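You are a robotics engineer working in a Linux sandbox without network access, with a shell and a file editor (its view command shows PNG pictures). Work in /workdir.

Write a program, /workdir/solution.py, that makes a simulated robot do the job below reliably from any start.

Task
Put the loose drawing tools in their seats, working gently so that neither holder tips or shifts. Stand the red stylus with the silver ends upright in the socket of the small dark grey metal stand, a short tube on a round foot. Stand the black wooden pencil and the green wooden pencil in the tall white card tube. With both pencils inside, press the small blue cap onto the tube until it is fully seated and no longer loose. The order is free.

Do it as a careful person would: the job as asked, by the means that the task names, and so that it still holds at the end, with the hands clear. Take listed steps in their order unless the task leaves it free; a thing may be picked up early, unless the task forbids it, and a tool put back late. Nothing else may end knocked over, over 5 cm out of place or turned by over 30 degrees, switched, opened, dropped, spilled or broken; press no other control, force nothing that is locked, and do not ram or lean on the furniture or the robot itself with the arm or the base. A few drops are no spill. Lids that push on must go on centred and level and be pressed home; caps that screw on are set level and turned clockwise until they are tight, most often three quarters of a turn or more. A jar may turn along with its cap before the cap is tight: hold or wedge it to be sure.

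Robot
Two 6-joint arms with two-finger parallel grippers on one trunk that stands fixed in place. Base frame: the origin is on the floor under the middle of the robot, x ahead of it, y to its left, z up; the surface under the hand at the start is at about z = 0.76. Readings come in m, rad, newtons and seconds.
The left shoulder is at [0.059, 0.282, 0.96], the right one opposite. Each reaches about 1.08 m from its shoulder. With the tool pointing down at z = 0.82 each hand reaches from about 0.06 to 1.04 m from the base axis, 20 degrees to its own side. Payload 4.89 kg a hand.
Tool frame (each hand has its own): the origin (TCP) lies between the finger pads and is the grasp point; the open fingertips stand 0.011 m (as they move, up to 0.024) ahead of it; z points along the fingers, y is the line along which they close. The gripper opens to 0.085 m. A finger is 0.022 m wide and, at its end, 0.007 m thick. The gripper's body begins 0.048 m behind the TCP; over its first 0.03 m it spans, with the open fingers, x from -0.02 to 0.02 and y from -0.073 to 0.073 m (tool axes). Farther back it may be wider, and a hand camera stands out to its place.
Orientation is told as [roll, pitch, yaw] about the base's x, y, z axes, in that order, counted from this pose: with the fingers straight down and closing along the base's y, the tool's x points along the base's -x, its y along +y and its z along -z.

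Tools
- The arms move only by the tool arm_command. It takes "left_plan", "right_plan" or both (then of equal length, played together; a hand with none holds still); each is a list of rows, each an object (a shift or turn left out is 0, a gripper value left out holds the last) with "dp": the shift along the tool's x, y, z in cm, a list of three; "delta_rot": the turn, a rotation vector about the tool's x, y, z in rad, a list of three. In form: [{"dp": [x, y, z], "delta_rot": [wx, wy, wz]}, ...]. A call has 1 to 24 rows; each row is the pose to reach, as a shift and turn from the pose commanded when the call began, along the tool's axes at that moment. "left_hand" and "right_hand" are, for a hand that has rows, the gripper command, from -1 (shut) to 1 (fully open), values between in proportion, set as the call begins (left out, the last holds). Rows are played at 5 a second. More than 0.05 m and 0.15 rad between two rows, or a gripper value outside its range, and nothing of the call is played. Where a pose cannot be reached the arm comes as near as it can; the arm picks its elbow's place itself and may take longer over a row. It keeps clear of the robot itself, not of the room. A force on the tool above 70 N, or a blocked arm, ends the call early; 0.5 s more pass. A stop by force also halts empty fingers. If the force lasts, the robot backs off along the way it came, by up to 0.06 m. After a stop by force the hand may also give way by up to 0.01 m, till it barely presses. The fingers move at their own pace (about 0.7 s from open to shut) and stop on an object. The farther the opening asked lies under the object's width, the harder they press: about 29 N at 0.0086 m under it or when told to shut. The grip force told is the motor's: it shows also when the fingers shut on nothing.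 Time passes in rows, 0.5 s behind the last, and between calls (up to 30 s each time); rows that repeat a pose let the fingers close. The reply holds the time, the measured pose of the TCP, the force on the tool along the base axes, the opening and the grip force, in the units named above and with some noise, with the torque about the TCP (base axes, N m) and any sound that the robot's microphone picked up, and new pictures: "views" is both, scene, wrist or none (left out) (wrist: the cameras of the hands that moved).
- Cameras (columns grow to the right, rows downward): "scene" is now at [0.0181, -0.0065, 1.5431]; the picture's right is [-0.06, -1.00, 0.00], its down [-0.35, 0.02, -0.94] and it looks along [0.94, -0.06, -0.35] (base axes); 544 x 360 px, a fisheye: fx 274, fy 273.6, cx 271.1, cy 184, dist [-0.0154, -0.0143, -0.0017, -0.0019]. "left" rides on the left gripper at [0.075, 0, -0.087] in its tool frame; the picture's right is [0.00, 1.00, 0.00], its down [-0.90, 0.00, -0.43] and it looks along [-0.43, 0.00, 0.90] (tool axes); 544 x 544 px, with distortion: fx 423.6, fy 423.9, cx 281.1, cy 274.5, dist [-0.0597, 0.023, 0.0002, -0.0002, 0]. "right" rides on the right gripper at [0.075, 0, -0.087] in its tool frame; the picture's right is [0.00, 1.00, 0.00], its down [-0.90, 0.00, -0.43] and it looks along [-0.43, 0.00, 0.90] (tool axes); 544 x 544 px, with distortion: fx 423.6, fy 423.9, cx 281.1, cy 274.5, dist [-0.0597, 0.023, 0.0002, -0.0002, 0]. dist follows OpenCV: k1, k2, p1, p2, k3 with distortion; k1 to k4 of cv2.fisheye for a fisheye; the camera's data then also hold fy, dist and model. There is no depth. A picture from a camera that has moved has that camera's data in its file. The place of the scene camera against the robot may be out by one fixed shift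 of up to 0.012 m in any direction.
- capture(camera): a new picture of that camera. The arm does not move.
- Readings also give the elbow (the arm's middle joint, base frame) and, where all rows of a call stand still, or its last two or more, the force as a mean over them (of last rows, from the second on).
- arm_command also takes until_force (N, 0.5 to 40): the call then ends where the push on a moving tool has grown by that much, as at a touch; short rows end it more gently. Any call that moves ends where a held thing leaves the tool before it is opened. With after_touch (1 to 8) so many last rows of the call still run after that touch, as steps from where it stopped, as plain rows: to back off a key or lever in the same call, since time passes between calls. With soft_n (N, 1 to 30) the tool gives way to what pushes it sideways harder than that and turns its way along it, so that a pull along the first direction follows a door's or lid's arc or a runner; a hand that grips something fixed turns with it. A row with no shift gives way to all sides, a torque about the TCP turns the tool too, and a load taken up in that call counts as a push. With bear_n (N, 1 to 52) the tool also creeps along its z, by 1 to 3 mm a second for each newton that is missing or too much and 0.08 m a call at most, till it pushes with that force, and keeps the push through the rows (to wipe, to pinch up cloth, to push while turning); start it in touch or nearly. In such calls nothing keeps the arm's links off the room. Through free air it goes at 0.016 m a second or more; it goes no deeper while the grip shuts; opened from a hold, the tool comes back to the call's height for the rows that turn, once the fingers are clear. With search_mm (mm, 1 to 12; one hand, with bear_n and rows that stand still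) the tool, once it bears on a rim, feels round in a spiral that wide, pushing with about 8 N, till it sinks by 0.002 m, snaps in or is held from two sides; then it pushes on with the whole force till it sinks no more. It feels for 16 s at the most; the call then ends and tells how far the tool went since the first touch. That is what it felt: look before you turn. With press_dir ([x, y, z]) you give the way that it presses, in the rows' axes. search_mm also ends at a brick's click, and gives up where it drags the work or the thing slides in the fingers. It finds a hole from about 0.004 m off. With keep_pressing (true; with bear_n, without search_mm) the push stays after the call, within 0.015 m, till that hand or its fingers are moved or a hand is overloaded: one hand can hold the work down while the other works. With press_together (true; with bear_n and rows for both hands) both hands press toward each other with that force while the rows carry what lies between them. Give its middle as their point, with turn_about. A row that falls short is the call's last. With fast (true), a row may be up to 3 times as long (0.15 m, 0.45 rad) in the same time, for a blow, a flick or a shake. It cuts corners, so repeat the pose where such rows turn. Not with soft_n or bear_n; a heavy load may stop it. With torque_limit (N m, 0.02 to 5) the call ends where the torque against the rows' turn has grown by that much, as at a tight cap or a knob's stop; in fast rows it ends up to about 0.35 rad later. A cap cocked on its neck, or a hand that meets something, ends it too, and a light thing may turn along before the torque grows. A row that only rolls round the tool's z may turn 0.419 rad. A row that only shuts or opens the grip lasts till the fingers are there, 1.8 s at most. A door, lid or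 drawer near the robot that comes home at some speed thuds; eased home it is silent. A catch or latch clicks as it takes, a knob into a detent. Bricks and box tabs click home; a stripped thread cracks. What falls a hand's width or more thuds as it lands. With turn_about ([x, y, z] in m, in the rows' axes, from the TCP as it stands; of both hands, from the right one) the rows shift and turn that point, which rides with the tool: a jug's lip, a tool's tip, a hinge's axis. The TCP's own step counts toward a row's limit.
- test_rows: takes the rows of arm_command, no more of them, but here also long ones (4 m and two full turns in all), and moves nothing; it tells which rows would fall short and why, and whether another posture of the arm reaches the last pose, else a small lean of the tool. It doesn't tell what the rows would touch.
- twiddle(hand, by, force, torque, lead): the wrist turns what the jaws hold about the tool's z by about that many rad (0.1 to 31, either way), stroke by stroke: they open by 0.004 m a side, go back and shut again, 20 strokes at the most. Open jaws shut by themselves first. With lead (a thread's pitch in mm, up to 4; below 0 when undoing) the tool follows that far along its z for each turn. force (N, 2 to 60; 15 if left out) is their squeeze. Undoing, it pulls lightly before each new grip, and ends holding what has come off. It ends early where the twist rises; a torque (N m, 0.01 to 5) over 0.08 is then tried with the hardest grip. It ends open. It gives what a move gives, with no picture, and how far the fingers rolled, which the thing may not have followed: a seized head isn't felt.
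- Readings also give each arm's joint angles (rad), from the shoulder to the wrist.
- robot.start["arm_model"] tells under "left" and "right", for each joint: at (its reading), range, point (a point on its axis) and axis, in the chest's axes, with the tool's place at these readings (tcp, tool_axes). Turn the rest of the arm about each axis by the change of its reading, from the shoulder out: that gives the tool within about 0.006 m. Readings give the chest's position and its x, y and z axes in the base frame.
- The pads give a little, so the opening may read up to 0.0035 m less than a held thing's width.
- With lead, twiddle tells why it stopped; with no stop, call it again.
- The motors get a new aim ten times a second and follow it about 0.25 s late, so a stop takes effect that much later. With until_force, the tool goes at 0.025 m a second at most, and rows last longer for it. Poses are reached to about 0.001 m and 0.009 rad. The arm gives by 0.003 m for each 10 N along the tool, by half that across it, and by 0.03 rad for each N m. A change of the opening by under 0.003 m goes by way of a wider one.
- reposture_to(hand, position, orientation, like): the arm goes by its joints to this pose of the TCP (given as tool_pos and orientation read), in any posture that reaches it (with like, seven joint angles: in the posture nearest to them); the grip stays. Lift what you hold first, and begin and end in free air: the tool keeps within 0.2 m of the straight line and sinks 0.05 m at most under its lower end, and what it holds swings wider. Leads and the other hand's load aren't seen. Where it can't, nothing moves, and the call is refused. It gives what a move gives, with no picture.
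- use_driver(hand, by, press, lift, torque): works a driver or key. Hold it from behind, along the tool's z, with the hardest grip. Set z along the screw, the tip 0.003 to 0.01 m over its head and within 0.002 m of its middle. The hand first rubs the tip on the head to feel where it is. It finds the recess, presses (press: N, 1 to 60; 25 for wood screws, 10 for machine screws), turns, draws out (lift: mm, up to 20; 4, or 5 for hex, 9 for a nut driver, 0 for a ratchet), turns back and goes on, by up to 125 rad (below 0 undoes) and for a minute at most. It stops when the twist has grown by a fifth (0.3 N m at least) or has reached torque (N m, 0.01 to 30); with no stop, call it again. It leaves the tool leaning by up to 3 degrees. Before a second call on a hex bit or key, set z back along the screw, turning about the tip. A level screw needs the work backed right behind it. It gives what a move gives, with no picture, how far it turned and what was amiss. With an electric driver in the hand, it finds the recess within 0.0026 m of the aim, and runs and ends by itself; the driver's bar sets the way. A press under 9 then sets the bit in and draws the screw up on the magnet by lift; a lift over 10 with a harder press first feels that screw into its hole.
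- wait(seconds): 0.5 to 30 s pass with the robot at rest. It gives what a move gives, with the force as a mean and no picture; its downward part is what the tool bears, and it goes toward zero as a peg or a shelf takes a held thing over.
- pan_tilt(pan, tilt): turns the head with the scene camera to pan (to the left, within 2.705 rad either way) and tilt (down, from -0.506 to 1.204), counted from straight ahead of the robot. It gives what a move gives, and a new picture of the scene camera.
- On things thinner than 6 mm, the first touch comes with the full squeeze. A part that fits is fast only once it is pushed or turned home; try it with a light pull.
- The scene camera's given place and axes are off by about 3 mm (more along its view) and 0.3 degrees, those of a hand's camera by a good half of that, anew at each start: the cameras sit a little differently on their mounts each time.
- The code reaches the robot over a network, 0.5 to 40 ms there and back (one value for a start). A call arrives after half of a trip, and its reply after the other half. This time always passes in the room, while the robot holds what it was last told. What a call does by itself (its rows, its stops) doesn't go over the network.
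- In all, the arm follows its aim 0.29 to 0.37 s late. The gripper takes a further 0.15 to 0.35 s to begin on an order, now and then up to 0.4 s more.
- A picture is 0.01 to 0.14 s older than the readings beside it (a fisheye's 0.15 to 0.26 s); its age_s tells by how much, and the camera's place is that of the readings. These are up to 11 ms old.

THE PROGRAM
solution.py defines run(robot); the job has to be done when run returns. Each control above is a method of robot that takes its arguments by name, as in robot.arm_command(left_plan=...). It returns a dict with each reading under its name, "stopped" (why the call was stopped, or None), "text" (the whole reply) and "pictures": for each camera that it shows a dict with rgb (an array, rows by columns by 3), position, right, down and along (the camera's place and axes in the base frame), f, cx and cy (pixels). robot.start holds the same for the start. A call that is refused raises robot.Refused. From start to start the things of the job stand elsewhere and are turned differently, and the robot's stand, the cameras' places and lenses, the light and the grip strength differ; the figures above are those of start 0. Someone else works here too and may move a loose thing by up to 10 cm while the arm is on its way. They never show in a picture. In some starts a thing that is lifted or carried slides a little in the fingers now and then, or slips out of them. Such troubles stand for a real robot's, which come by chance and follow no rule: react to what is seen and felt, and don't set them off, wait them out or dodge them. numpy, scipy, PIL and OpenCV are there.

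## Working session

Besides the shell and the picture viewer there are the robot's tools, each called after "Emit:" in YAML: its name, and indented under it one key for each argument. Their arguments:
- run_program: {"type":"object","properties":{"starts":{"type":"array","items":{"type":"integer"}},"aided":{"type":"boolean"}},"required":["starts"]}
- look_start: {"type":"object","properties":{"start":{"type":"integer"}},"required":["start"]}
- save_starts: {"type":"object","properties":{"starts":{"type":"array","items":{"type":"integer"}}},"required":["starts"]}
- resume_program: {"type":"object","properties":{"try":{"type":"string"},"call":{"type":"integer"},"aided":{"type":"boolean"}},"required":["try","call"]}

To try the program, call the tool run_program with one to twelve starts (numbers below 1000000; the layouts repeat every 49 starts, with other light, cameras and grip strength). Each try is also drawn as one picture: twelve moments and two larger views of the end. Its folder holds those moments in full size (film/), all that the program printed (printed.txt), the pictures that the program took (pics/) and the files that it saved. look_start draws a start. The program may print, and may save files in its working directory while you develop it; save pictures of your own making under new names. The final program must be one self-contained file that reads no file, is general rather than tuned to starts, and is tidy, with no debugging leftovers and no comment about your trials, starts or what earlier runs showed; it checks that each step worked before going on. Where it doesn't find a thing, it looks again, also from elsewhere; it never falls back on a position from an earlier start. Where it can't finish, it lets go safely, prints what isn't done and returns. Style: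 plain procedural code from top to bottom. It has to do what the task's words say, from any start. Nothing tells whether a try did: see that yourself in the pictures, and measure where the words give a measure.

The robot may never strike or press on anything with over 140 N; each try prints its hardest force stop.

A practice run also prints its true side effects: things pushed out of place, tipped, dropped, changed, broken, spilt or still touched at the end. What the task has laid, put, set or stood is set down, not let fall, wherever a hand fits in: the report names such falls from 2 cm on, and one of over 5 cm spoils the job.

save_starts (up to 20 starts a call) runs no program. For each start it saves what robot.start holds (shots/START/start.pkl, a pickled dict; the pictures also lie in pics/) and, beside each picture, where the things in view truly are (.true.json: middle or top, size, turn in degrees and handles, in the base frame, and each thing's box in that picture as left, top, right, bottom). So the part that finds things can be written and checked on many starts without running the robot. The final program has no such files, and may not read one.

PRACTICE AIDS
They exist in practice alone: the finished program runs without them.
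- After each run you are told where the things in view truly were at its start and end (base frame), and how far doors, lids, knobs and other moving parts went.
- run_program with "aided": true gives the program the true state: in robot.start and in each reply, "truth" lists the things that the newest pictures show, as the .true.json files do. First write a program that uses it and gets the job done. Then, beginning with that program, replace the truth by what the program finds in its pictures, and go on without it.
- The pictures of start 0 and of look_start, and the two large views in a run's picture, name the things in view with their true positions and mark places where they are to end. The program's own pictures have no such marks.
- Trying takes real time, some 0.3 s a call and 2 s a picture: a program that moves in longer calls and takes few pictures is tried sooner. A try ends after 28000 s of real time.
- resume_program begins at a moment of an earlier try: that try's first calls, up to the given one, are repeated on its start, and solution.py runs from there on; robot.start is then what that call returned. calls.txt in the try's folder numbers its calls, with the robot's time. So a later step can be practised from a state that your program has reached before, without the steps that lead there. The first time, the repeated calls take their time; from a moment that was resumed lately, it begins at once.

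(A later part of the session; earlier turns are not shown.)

View /workdir/viz/m1.png

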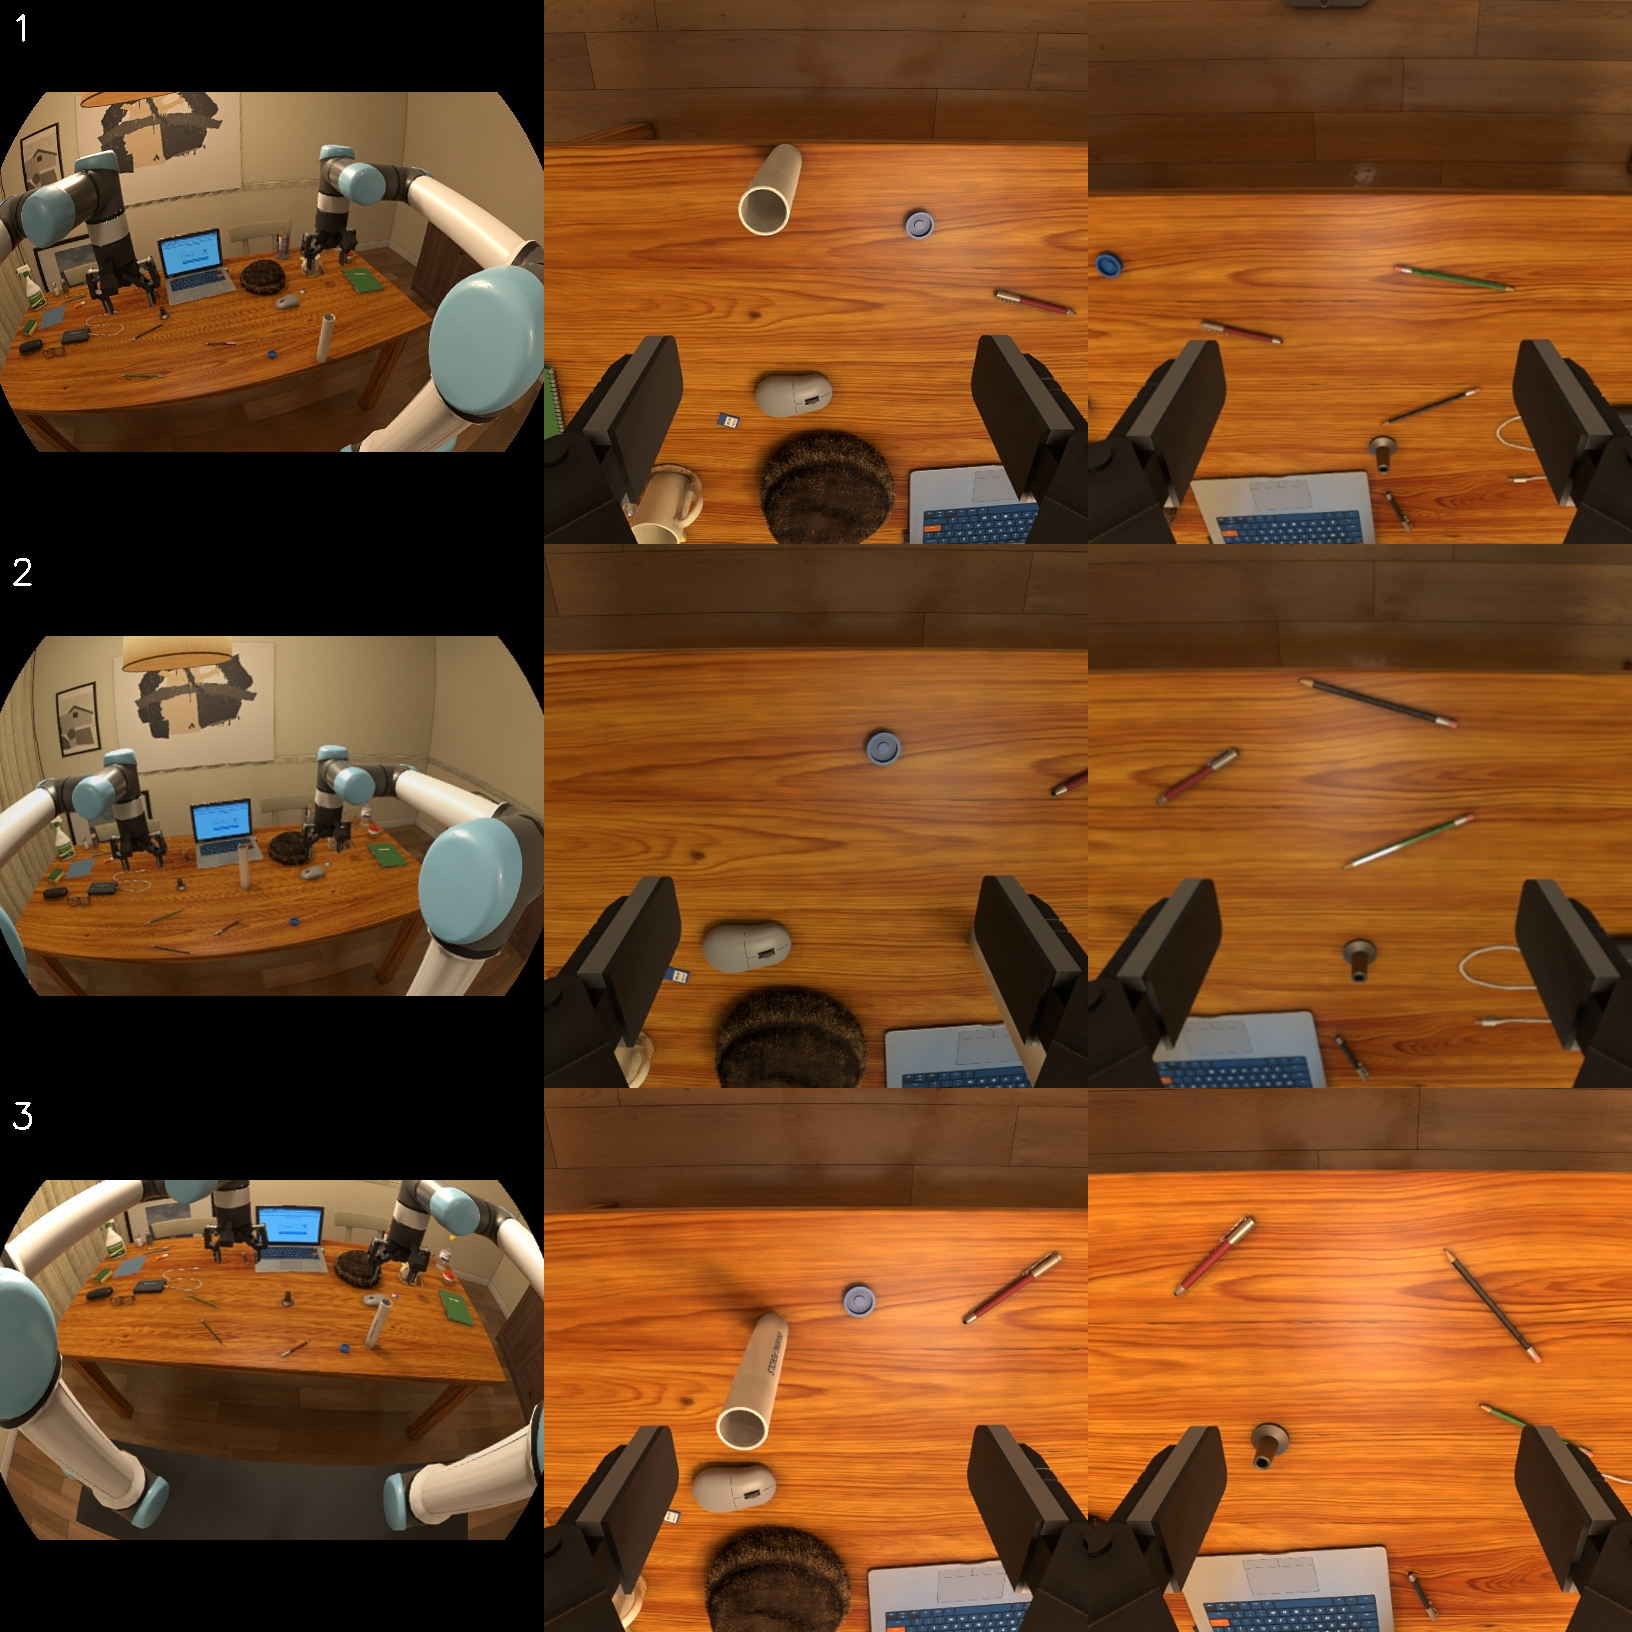

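View /workdir/viz/m3.png

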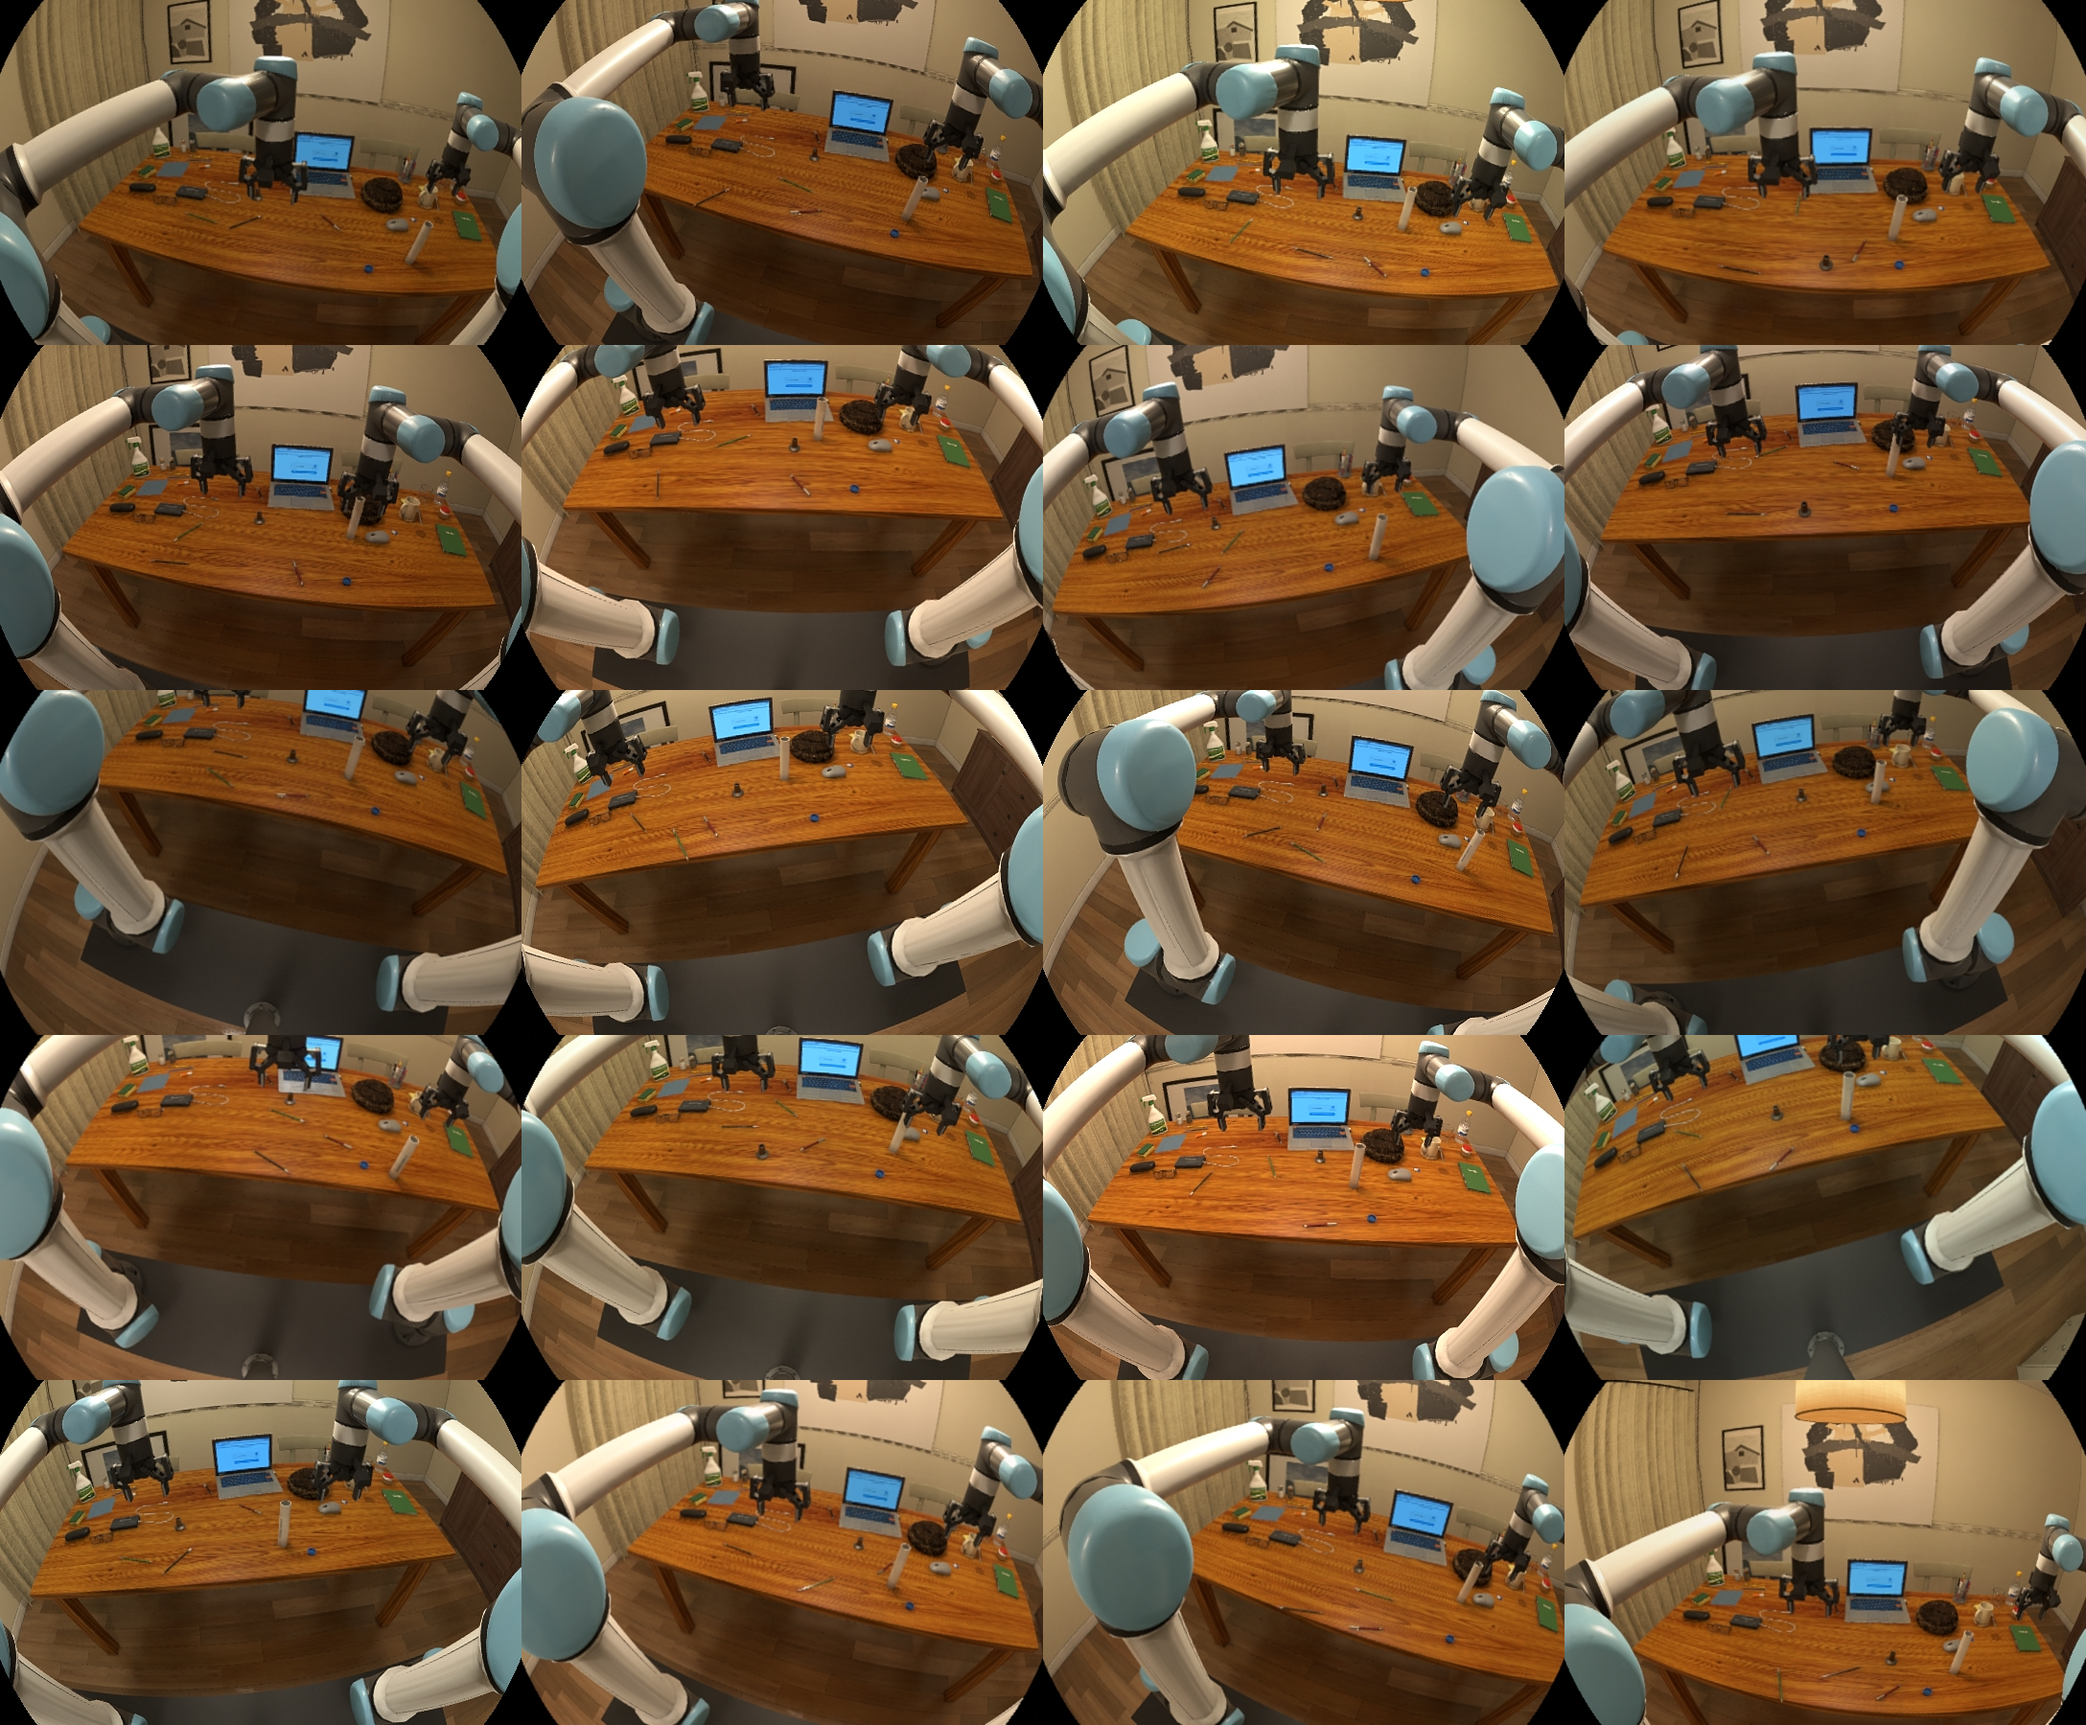

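```bash
cd /workdir; mkdir -p dev; cat > dev/kin.py <<'E'
import numpy as np, cv2, pickle
from scipy.spatial.transform import Rotation as Rot
DOWN = np.diag([-1.0, 1.0, -1.0])
SIDE = {'left': 1.0, 'right': -1.0}
BASE = np.array([0.06, 0.42, 0.96])
UPPER, FORE, OFFSET, WRIST, TOOL = 0.425, 0.3922, 0.134, 0.1, 0.242
def unit(v):
    v=np.asarray(v,float); return v/np.linalg.norm(v)
def fk(hand,q):
    s=SIDE[hand]
    phi=-s*q[0]
    r=np.array([np.cos(phi),np.sin(phi),0]); n=np.array([-r[1],r[0],0]); up=np.array([0,0,1.])
    b=BASE*[1,s,1]
    e=b+UPPER*(np.sin(q[1])*r+np.cos(q[1])*up)
    w1=e+FORE*(np.sin(q[1]+q[2])*r+np.cos(q[1]+q[2])*up)
    t=q[1]+q[2]-q[3]
    a=np.cos(t)*r-np.sin(t)*up
    dn=-np.sin(t)*r-np.cos(t)*up
    w2=w1-s*OFFSET*n+WRIST*a
    z=np.sin(q[4])*dn-s*np.cos(q[4])*n
    y0=np.cross(z,-a)
    x=-a*np.cos(q[5])-s*np.sin(q[5])*y0
    return w2+TOOL*z, np.column_stack([x,np.cross(z,x),z])
def ik(hand,p,R,flip=1):
    s=SIDE[hand]; b=BASE*[1,s,1]; z=R[:,2]; up=np.array([0,0,1.])
    w=p-TOOL*z-b
    rad=np.hypot(w[0],w[1])
    if rad<OFFSET+0.05: return None
    phi=np.arctan2(w[1],w[0])+s*np.arcsin(OFFSET/rad)
    r=np.array([np.cos(phi),np.sin(phi),0]); n=np.array([-r[1],r[0],0])
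    q4=flip*np.arccos(np.clip(-s*z@n,-1,1))
    t=np.arctan2(-flip*z@r,-flip*z[2])
    a=np.cos(t)*r-np.sin(t)*up
    w1=w-WRIST*a
    u,v=w1@r,w1[2]
    c=(u*u+v*v-UPPER**2-FORE**2)/(2*UPPER*FORE)
    if abs(c)>1: return None
    q2=np.arccos(c)
    q1=np.arctan2(u,v)-np.arctan2(FORE*np.sin(q2),UPPER+FORE*c)
    q3=(q1+q2-t+1.33)%(2*np.pi)-1.33
    y0=np.cross(z,-a)
    q5=np.arctan2(-s*R[:,0]@y0,-R[:,0]@a)
    return np.array([-s*phi,q1,q2,q3,q4,q5])
E
cat > dev/testkin.py <<'E'
from kin import *
def poe(m,q):
    q7=np.insert(q,2,0); T=np.eye(4)
    for i in range(7):
        ax=np.array(m['axis'][i]); 
        if not ax.any(): continue
        Rm=Rot.from_rotvec(unit(ax)*(q7[i]-m['at'][i])).as_matrix(); P=np.array(m['point'][i])
        A=np.eye(4);A[:3,:3]=Rm;A[:3,3]=P-Rm@P; T=T@A
    return T[:3,:3]@m['tcp']+T[:3,3]+[0,0,.96], T[:3,:3]@np.array(m['tool_axes']).T
rng=np.random.default_rng(0)
for s in (0,5,9):
  d=pickle.load(open(f'../shots/{s}/start.pkl','rb'))
  for h in ('left','right'):
    m=d['arm_model'][h]; q0=np.delete(m['at'],2)
    e=[]
    for k in range(20):
        q=q0+rng.uniform(-1,1,6)*(k>0)
        p,R=poe(m,q); p2,R2=fk(h,q)
        qq=ik(h,p2,R2)
        e.append([np.linalg.norm(p-p2),np.abs(R-R2).max(),np.abs(qq-q).max() if qq is not None else 0])
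    print(h,np.round(np.median(e,0),4),np.round(np.max(e,0),4))
E
cd dev; python3 testkin.py
```

```text
left [0.0002 0.0001 0.    ] [3.0000e-04 2.0000e-04 1.8781e+00]
right [0.0002 0.0001 0.    ] [0.0002 0.0001 0.    ]
left [0.0002 0.0001 0.    ] [0.0003 0.0002 0.    ]
right [0.0002 0.0002 0.    ] [3.0000e-04 2.0000e-04 2.1744e+00]
left [0.0002 0.0001 0.    ] [0.0003 0.0001 0.    ]
right [0.0002 0.     0.    ] [0.0003 0.     0.    ]
```

```bash
cd /workdir; cat > dev/mot0.py <<'E'
CAM_POS=np.array([0.075,0,-0.087]); 
_al=unit([-0.429,0,0.9033]); CAM_AX=np.column_stack([[0,1,0],np.cross(_al,[0,1,0]),_al])
S={}
def pose(hand):
    r=S['r']; return np.array(r[hand+'_tool_pos']), Rot.from_euler('xyz',r[hand+'_orientation']).as_matrix()@DOWN
def joints(hand): return np.delete(S['r'][hand+'_joint angles'],2)
def play(robot,hand,poses,**kw):
    p0,R0=pose(hand)
    for i in range(0,len(poses),24):
        rows=[{'dp':(100*R0.T@(p-p0)).tolist(),'delta_rot':Rot.from_matrix(R0.T@R).as_rotvec().tolist()} for p,R in poses[i:i+24]]
        S['r']=robot.arm_command(**{hand+'_plan':rows},**kw)
        if S['r']['stopped']: print('stopped',S['r']['stopped']); break
        p0,R0=poses[i:i+24][-1]
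    return S['r']
def goto(robot,hand,p,R,**kw):
    q0=joints(hand); q1=ik(hand,np.array(p,float),R)
    for n in range(2,200):
        ps=[fk(hand,q0+(q1-q0)*t) for t in np.linspace(0,1,n)]
        if all(np.linalg.norm(a[0]-b[0])<0.045 and Rot.from_matrix(a[1].T@b[1]).magnitude()<0.14 for a,b in zip(ps,ps[1:])): break
    r=play(robot,hand,ps[1:],**kw)
    pp,RR=pose(hand); print(hand,'err',np.round(1000*(pp-p),1),np.round(Rot.from_matrix(R.T@RR).as_rotvec(),4),'t',r['time'])
    return r
def line(robot,hand,p,R=None,step=0.04,**kw):
    p0,R0=pose(hand); R=R0 if R is None else R
    rv=Rot.from_matrix(R0.T@R).as_rotvec()
    n=int(max(1,np.ceil(np.linalg.norm(p-p0)/step),np.ceil(np.linalg.norm(rv)/0.14)))
    r=play(robot,hand,[(p0+(p-p0)*t,R0@Rot.from_rotvec(rv*t).as_matrix()) for t in np.linspace(0,1,n+1)[1:]],**kw)
    pp,RR=pose(hand); print(hand,'line err',np.round(1000*(pp-p),1),np.round(Rot.from_matrix(R.T@RR).as_rotvec(),4),'t',r['time'],r[hand+'_force'])
    return r
def tilted(az,tilt,spin=0):
    return Rot.from_euler('z',az).as_matrix()@Rot.from_euler('y',-tilt).as_matrix()@DOWN@Rot.from_euler('z',spin).as_matrix()
def view(target,dist,az,lean):
    R=tilted(az,lean-np.radians(25.4))
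    return np.array(target)-dist*R@_al-R@CAM_POS,R
def shot(robot,cam,name):
    r=robot.capture(camera=cam); p=r['pictures'][cam]
    pickle.dump((p,{k:v for k,v in r.items() if k!='pictures'}),open(name+'.pkl','wb'))
    return p
E
cat dev/kin.py dev/mot0.py > solution.py; cat >> solution.py <<'E'
def run(robot):
    S['r']=robot.start
    T={}
    for t in robot.start['truth']: T.setdefault(t['name'],t)
    print(robot.start['truth'])
    d=np.radians
    stand=np.array([0.692,0.112,0.81]); sty=np.array([0.625,-0.032,0.765]); tube=np.array([0.671,-0.401,0.96]); cap=np.array([0.62,-0.2,0.77])
    r=goto(robot,'left',*view(stand,0.3,0,d(10))); print(r['text']); print(r.keys())
    goto(robot,'left',*view(stand,0.15,0,d(0))); shot(robot,'left','stand_top')
    goto(robot,'left',*view(stand+[0,0,0.03],0.18,0,d(60))); shot(robot,'left','stand_side')
    goto(robot,'left',*view(sty,0.3,d(-30),d(10)))
    goto(robot,'left',*view(sty,0.16,d(-80),d(10))); shot(robot,'left','sty_top')
    goto(robot,'left',*view(sty+[0,0,0.03],0.17,d(-80),d(45))); shot(robot,'left','sty_side')
    goto(robot,'left',[0.6,0.2,1.1],DOWN)
    goto(robot,'left',*view([0.826,0.201,0.764],0.19,0,d(10))); shot(robot,'left','pen_top')
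    goto(robot,'left',[0.6,0.3,1.1],DOWN)
    goto(robot,'right',*view(tube,0.16,0,0)); shot(robot,'right','tube_top')
    goto(robot,'right',*view(tube+[0,0,0.02],0.17,0,d(45))); shot(robot,'right','tube_side')
    goto(robot,'right',[0.6,-0.2,1.1],DOWN)
    goto(robot,'right',*view(cap,0.16,0,d(5))); shot(robot,'right','cap_top')
    goto(robot,'right',*view(cap+[0,0,0.02],0.16,0,d(55))); shot(robot,'right','cap_side')
    goto(robot,'right',[0.6,-0.2,1.1],DOWN)
    goto(robot,'left',[0.6,0.2,1.05],DOWN,left_hand=-1)
    goto(robot,'right',*view([0.6,0.2,1.12],0.33,d(90),d(80))); shot(robot,'right','grip_side')
    goto(robot,'left',[0.6,0.2,1.05],tilted(d(-90),0)); shot(robot,'right','grip_front'); shot(robot,'left','grip_own')
    r=robot.pan_tilt(pan=0,tilt=0.8); print(r['text'])
    print(robot.test_rows(left_plan=[{'dp':[-70,0,0]}]))
E
```

```text
(no output)
```

Emit:
run_program:
  starts: [8]
  aided: true

```text
start 8: the program ran to its end; ended at 43 s after 32 calls; force stops 0; side effects: none; picture: runs/003_start8/film.png
truly, at the start (base frame, m): stylus middle [0.625, -0.032, 0.765], turned 160.0 degrees; stylus stand top [0.692, 0.112, 0.768], turned -179.0 degrees; drawing pencil middle [0.826, 0.201, 0.764], turned -104.0 degrees; pencil tube top [0.671, -0.401, 0.764], turned -90.0 degrees; drawing pencil middle [0.755, 0.5, 0.764], turned -107.0 degrees; card tube middle [0.671, -0.401, 0.86], turned -90.0 degrees; blue cap middle [0.62, -0.2, 0.765], turned -90.0 degrees; stylus stand middle [0.692, 0.112, 0.785], turned -179.0 degrees
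truly, at the end (base frame, m): stylus middle [0.625, -0.032, 0.765], turned 160.0 degrees; stylus stand top [0.692, 0.112, 0.768], turned -179.0 degrees; drawing pencil middle [0.826, 0.201, 0.764], turned -104.0 degrees; pencil tube top [0.671, -0.401, 0.764], turned -90.0 degrees; drawing pencil middle [0.755, 0.5, 0.764], turned -107.0 degrees; card tube middle [0.671, -0.401, 0.86], turned -90.0 degrees; stylus stand middle [0.692, 0.112, 0.785], turned -179.0 degrees
truly, parts that move: trackpad slides from 0 (shut) to 1 (open) mm: -0 at the start, -0 to -0 on the way, -0 at the end; left ctrl key slides from 0 (shut) to 1 (open) mm: -0 at the start, -0 to -0 on the way, -0 at the end; fn key slides from 0 (shut) to 1 (open) mm: -0 at the start, -0 to -0 on the way, -0 at the end; left alt key slides from 0 (shut) to 1 (open) mm: -0 at the start, -0 to -0 on the way, -0 at the end; space bar slides from 0 (shut) to 1 (open) mm: -0 at the start, -0 to -0 on the way, -0 at the end; left shift key slides from 0 (shut) to 1 (open) mm: -0 at the start, -0 to -0 on the way, -0 at the end; letter z key slides from 0 (shut) to 1 (open) mm: -0 at the start, -0 to -0 on the way, -0 at the end; letter x key slides from 0 (shut) to 1 (open) mm: -0 at the start, -0 to -0 on the way, -0 at the end
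    0.0037 0.    ] t 23.9
right err [-1.6 -1.5 -2.9] [-0.0006 -0.0049  0.0038] t 25.7
right err [-1.4  0.  -2.3] [ 0.005  0.002 -0.002] t 27.5
right err [-0.9  0.9  3.4] [-0.0003 -0.     -0.0047] t 29.5
right err [ 0.3  0.  -2.3] [-0.0015  0.0016  0.0061] t 31.5
right err [0.2 1.4 1.4] [ 0.005 -0.004 -0.003] t 33.9
left err [1.2 2.5 3.6] [ 0.002 -0.002  0.   ] t 35.7
right err [-0.6 -1.3 -0.8] [ 0.0011 -0.0001 -0.0042] t 39.1
left err [-2.1 -1.8  2. ] [ 0.004  -0.004  -0.0018] t 42.2
time: 43.3
left_tool_pos: [0.5978, 0.1982, 1.0521]
left_orientation: [-0.003, -0.003, -1.567]
left_force: [0.1, 0.5, -0.4]
left_torque: [0.03, -0.03, -0.01]
left_grip_width: 0.0
left_grip_force: 26.7
left_joint angles: [0.157, 0.197, 0.0, 1.585, 1.778, 1.567, -1.41]
left_elbow: [0.1397, 0.4023, 1.3777]
right_tool_pos: [0.5994, -0.0121, 1.1871]
right_orientation: [-0.003, -0.955, 1.574]
right_force: [-0.1, 0.4, -0.3]
right_torque: [-0.01, 0.0, -0.05]
right_grip_width: 0.0851
right_grip_force: 0.1
right_joint angles: [0.138, 0.188, 0.0, 1.562, 1.944, 0.63, -1.333]
right_elbow: [0.1376, -0.4047, 1.3774]
chest position: [-0.0002, 0.0, 0.96]
chest axes: [[1.0, 0.0, 0.0], [0.0, 1.0, 0.0], [0.0, 0.0, 1.0]]
head pan, tilt: [0.0, 0.798]
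{'stopped': None, 'text': 'left hand would fall short: row 1 (row 1: the arm would meet the other arm; short by 0.491 m and 0.0 rad; no clear posture reaches the last pose from here)', 'left hand would fall short': 'row 1 (row 1: the arm would meet the other arm; short by 0.491 m and 0.0 rad; no clear posture reaches the last pose from here)', 'truth': [{'name': 'stylus', 'centre': [0.625, -0.032, 0.765], 'size': [0.122, 0.014, 0.009], 'yaw': 160.0, 'tilt': 3, 'foot_top_z': [0.76, 0.77]}, {'name': 'stylus stand', 'top': [0.692, 0.112, 0.768], 'size': [0.019, 0.019], 'yaw': -179.0}, {'name': 'drawing pencil', 'centre': [0.826, 0.201, 0.764], 'size': [0.172, 0.008, 0.008], 'yaw': -104.0, 'tilt': 0, 'foot_top_z': [0.76, 0.768]}, {'name': 'pencil tube', 'top': [0.671, -0.401, 0.764], 'size': [0.023, 0.023], 'yaw': -90.0}, {'name': 'drawing pencil', 'centre': [0.755, 0.5, 0.764], 'size': [0.172, 0.008, 0.008], 'yaw': -107.0, 'tilt': 0, 'foot_top_z': [0.76, 0.768]}, {'name': 'card tube', 'centre': [0.671, -0.401, 0.86], 'size': [0.037, 0.037, 0.2], 'yaw': -90.0, 'tilt': 0, 'foot_top_z': [0.76, 0.96]}, {'name': 'stylus stand', 'centre': [0.692, 0.112, 0.785], 'size': [0.048, 0.048, 0.05], 'yaw': -179.0, 'tilt': 0, 'foot_top_z': [0.76, 0.81]}], 'pictures': {}}
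```

```bash
cd /workdir; ls -R runs/003_start8 | head -70; head -c 5000 runs/003_start8/printed.txt | tail -c 3800; cat runs/003_start8/calls.txt | cut -c1-200 | head
```

```text
runs/003_start8:
calls.txt
cap_side.pkl
cap_top.pkl
film
film.png
grip_front.pkl
grip_own.pkl
grip_side.pkl
pen_top.pkl
pics
printed.txt
solution.py
stand_side.pkl
stand_top.pkl
sty_side.pkl
sty_top.pkl
tube_side.pkl
tube_top.pkl

runs/003_start8/film:
00_0s.png
01_7s.png
02_7s.png
03_12s.png
04_19s.png
05_26s.png
06_26s.png
07_32s.png
08_39s.png
09_43s.png
10_43s.png
11_43s.png

runs/003_start8/pics:
000_left.json
000_left.png
000_right.json
000_right.png
000_scene.json
000_scene.png
003_left.json
003_left.png
006_left.json
006_left.png
010_left.json
010_left.png
012_left.json
012_left.png
016_left.json
016_left.png
019_right.json
019_right.png
022_right.json
022_right.png
025_right.json
025_right.png
028_right.json
028_right.png
033_right.json
033_right.png
035_right.json
035_right.png
036_left.json
036_left.png
037_scene.json
037_scene.png
1]
left_torque: [0.02, 0.0, 0.01]
left_grip_width: 0.0852
left_grip_force: 0.0
left_joint angles: [0.241, 0.66, 0.0, 0.998, 1.395, 1.508, 0.232]
left_elbow: [0.3116, 0.3491, 1.2943]
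right_tool_pos: [0.5396, -0.2605, 1.1526]
right_orientation: [0.0, 0.0, 0.0]
right_force: [0.7, 0.8, 0.9]
right_torque: [0.0, -0.02, 0.03]
right_grip_width: 0.0851
right_grip_force: 0.1
right_joint angles: [0.052, -0.01, 0.0, 1.557, 1.546, 1.571, 0.054]
right_elbow: [0.0535, -0.4133, 1.3876]
left joints allow a turn about the tool's z of: [3.142, -2.793]
chest position: [-0.0002, 0.0, 0.96]
chest axes: [[1.0, 0.0, 0.0], [0.0, 1.0, 0.0], [0.0, 0.0, 1.0]]
head pan, tilt: [0.021, 0.682]
dict_keys(['stopped', 'text', 'time', 'left_tool_pos', 'left_orientation', 'left_force', 'left_torque', 'left_grip_width', 'left_grip_force', 'left_joint angles', 'left_elbow', 'right_tool_pos', 'right_orientation', 'right_force', 'right_torque', 'right_grip_width', 'right_grip_force', 'right_joint angles', 'right_elbow', "left joints allow a turn about the tool's z of", 'chest position', 'chest axes', 'head pan, tilt', 'truth', 'pictures'])
left err [-1.3  3.  -2.2] [-0.0009 -0.0013  0.0018] t 4.2
left err [ 2.  -5.8 -0.1] [ 0.0003 -0.0021 -0.0025] t 7.3
left err [-2.   1.7  0.6] [-0.0024  0.0022  0.0052] t 9.5
left err [ 0.1 -0.5 -0.9] [ 0.0049  0.0002 -0.0031] t 12.4
left err [1.4 1.5 0.9] [-0.0064 -0.0019  0.0016] t 14.1
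left err [-0.8  0.  -1.3] [ 0.002  0.001 -0.004] t 16.9
left err [2.5 1.3 4.1] [-0.0025  0.0032  0.0019] t 19.3
left err [-1.  -1.6 -8.8] [-0.002 -0.     0.002] t 21.9
right err [2.3 2.2 2.4] [0.     0.0037 0.    ] t 23.9
right err [-1.6 -1.5 -2.9] [-0.0006 -0.0049  0.0038] t 25.7
right err [-1.4  0.  -2.3] [ 0.005  0.002 -0.002] t 27.5
right err [-0.9  0.9  3.4] [-0.0003 -0.     -0.0047] t 29.5
right err [ 0.3  0.  -2.3] [-0.0015  0.0016  0.0061] t 31.5
right err [0.2 1.4 1.4] [ 0.005 -0.004 -0.003] t 33.9
left err [1.2 2.5 3.6] [ 0.002 -0.002  0.   ] t 35.7
right err [-0.6 -1.3 -0.8] [ 0.0011 -0.0001 -0.0042] t 39.1
left err [-2.1 -1.8  2. ] [ 0.004  -0.004  -0.0018] t 42.2
time: 43.3
left_tool_pos: [0.5978, 0.1982, 1.0521]
left_orientation: [-0.003, -0.003, -1.567]
left_force: [0.1, 0.5, -0.4]
left_torque: [0.03, -0.03, -0.01]
left_grip_width: 0.0
left_grip_force: 26.7
left_joint angles: [0.157, 0.197, 0.0, 1.585, 1.778, 1.567, -1.41]
left_elbow: [0.1397, 0.4023, 1.3777]
right_tool_pos: [0.5994, -0.0121, 1.1871]
right_orientation: [-0.003, -0.955, 1.574]
right_force: [-0.1, 0.4, -0.3]
right_torque: [-0.01, 0.0, -0.05]
right_grip_width: 0.0851
right_grip_force: 0.1
right_joint angles: [0.138, 0.188, 0.0, 1.562, 1.944, 0.63, -1.333]
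right_elbow: [0.1376, -0.4047, 1.3774]
chest position: [-0.0002, 0.0, 0.96]
chest axes: [[1.0, 0.0, 0.0], [0.0, 1.0, 0.0], [0.0, 0.0, 1.0]]
head pan, tilt: [0.0, 0.798]
{'stopped': None, 'text': 'left hand would fall short: row 1 (row 1: the arm would meet the other arm; short by 0.491 m and 0.0 rad; no clear posture reaches the last pose from here)', 'left hand would fall short': 'row 1 (row 1: the arm would meet the other arm; short by 0.491 m and 0.0 rad; no clear posture reaches the last pose from here)', 'truth': [{'name': 'stylus', 'centre': [0.625, -0.032, 0.765], 'size': [0.122, 0.014, 0.009], 'yaw': 160.0, 'tilt': 3, 'foot_top_z': [0.76, 0.77]}, {'name': 'stylus stand', 'top': [0.692, 0.112, 0.768], 'size': [0.019, 0.019], 'yaw': -179.0}, {'name': 'drawing pencil', 'centre': [0.826, 0.201, 0.764], 'size': [0.172, 0.008, 0.008], 'yaw': -104.0, 'tilt': 0, 'foot_top_z': [0.76, 0.768]}, {'name': 'pencil tube', 'top': [0.671, -0.401, 0.764], 'size': [0.023, 0.023], 'yaw': -90.0}, {'name': 'drawing pencil', 'centre': [0.755, 0.5, 0.764], 'size': [0.172, 0.008, 0.008], 'yaw': -107.0, 'tilt': 0, 'foot_top_z': [0.76, 0.7681 2.7 s arm_command
2 4.2 s arm_command
3 4.2 s capture
4 7.3 s arm_command
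5 7.3 s capture
6 9.5 s arm_command
7 12.4 s arm_command
8 12.4 s capture
9 14.1 s arm_command
10 14.1 s capture
```

```bash
cd /workdir; cat > dev/grid.py <<'E'
import sys,cv2,numpy as np,pickle
def grid(ims,out,cols=3,labels=None):
    h=max(i.shape[0] for i in ims); w=max(i.shape[1] for i in ims)
    rows=-(-len(ims)//cols); G=np.zeros((rows*h,cols*w,3),np.uint8)
    for k,i in enumerate(ims):
        i=np.ascontiguousarray(i).copy()
        if i.ndim==2: i=np.dstack([i]*3)
        if labels: cv2.putText(i,str(labels[k]),(4,18),0,0.55,(255,255,255),1)
        G[k//cols*h:k//cols*h+i.shape[0],k%cols*w:k%cols*w+i.shape[1]]=i
    cv2.imwrite(out,G[...,::-1])
if __name__=='__main__':
    fs=sys.argv[3:]
    grid([cv2.imread(f)[...,::-1] for f in fs],sys.argv[1],int(sys.argv[2]),[f.split('/')[-1] for f in fs])
E
P=runs/003_start8/pics; python3 dev/grid.py viz/a.png 3 $P/003_left.png $P/006_left.png $P/010_left.png $P/012_left.png $P/016_left.png $P/019_right.png $P/022_right.png $P/025_right.png $P/028_right.png;  python3 dev/grid.py viz/b.png 3 $P/033_right.png $P/035_right.png $P/036_left.png
```

```text
(no output)
```

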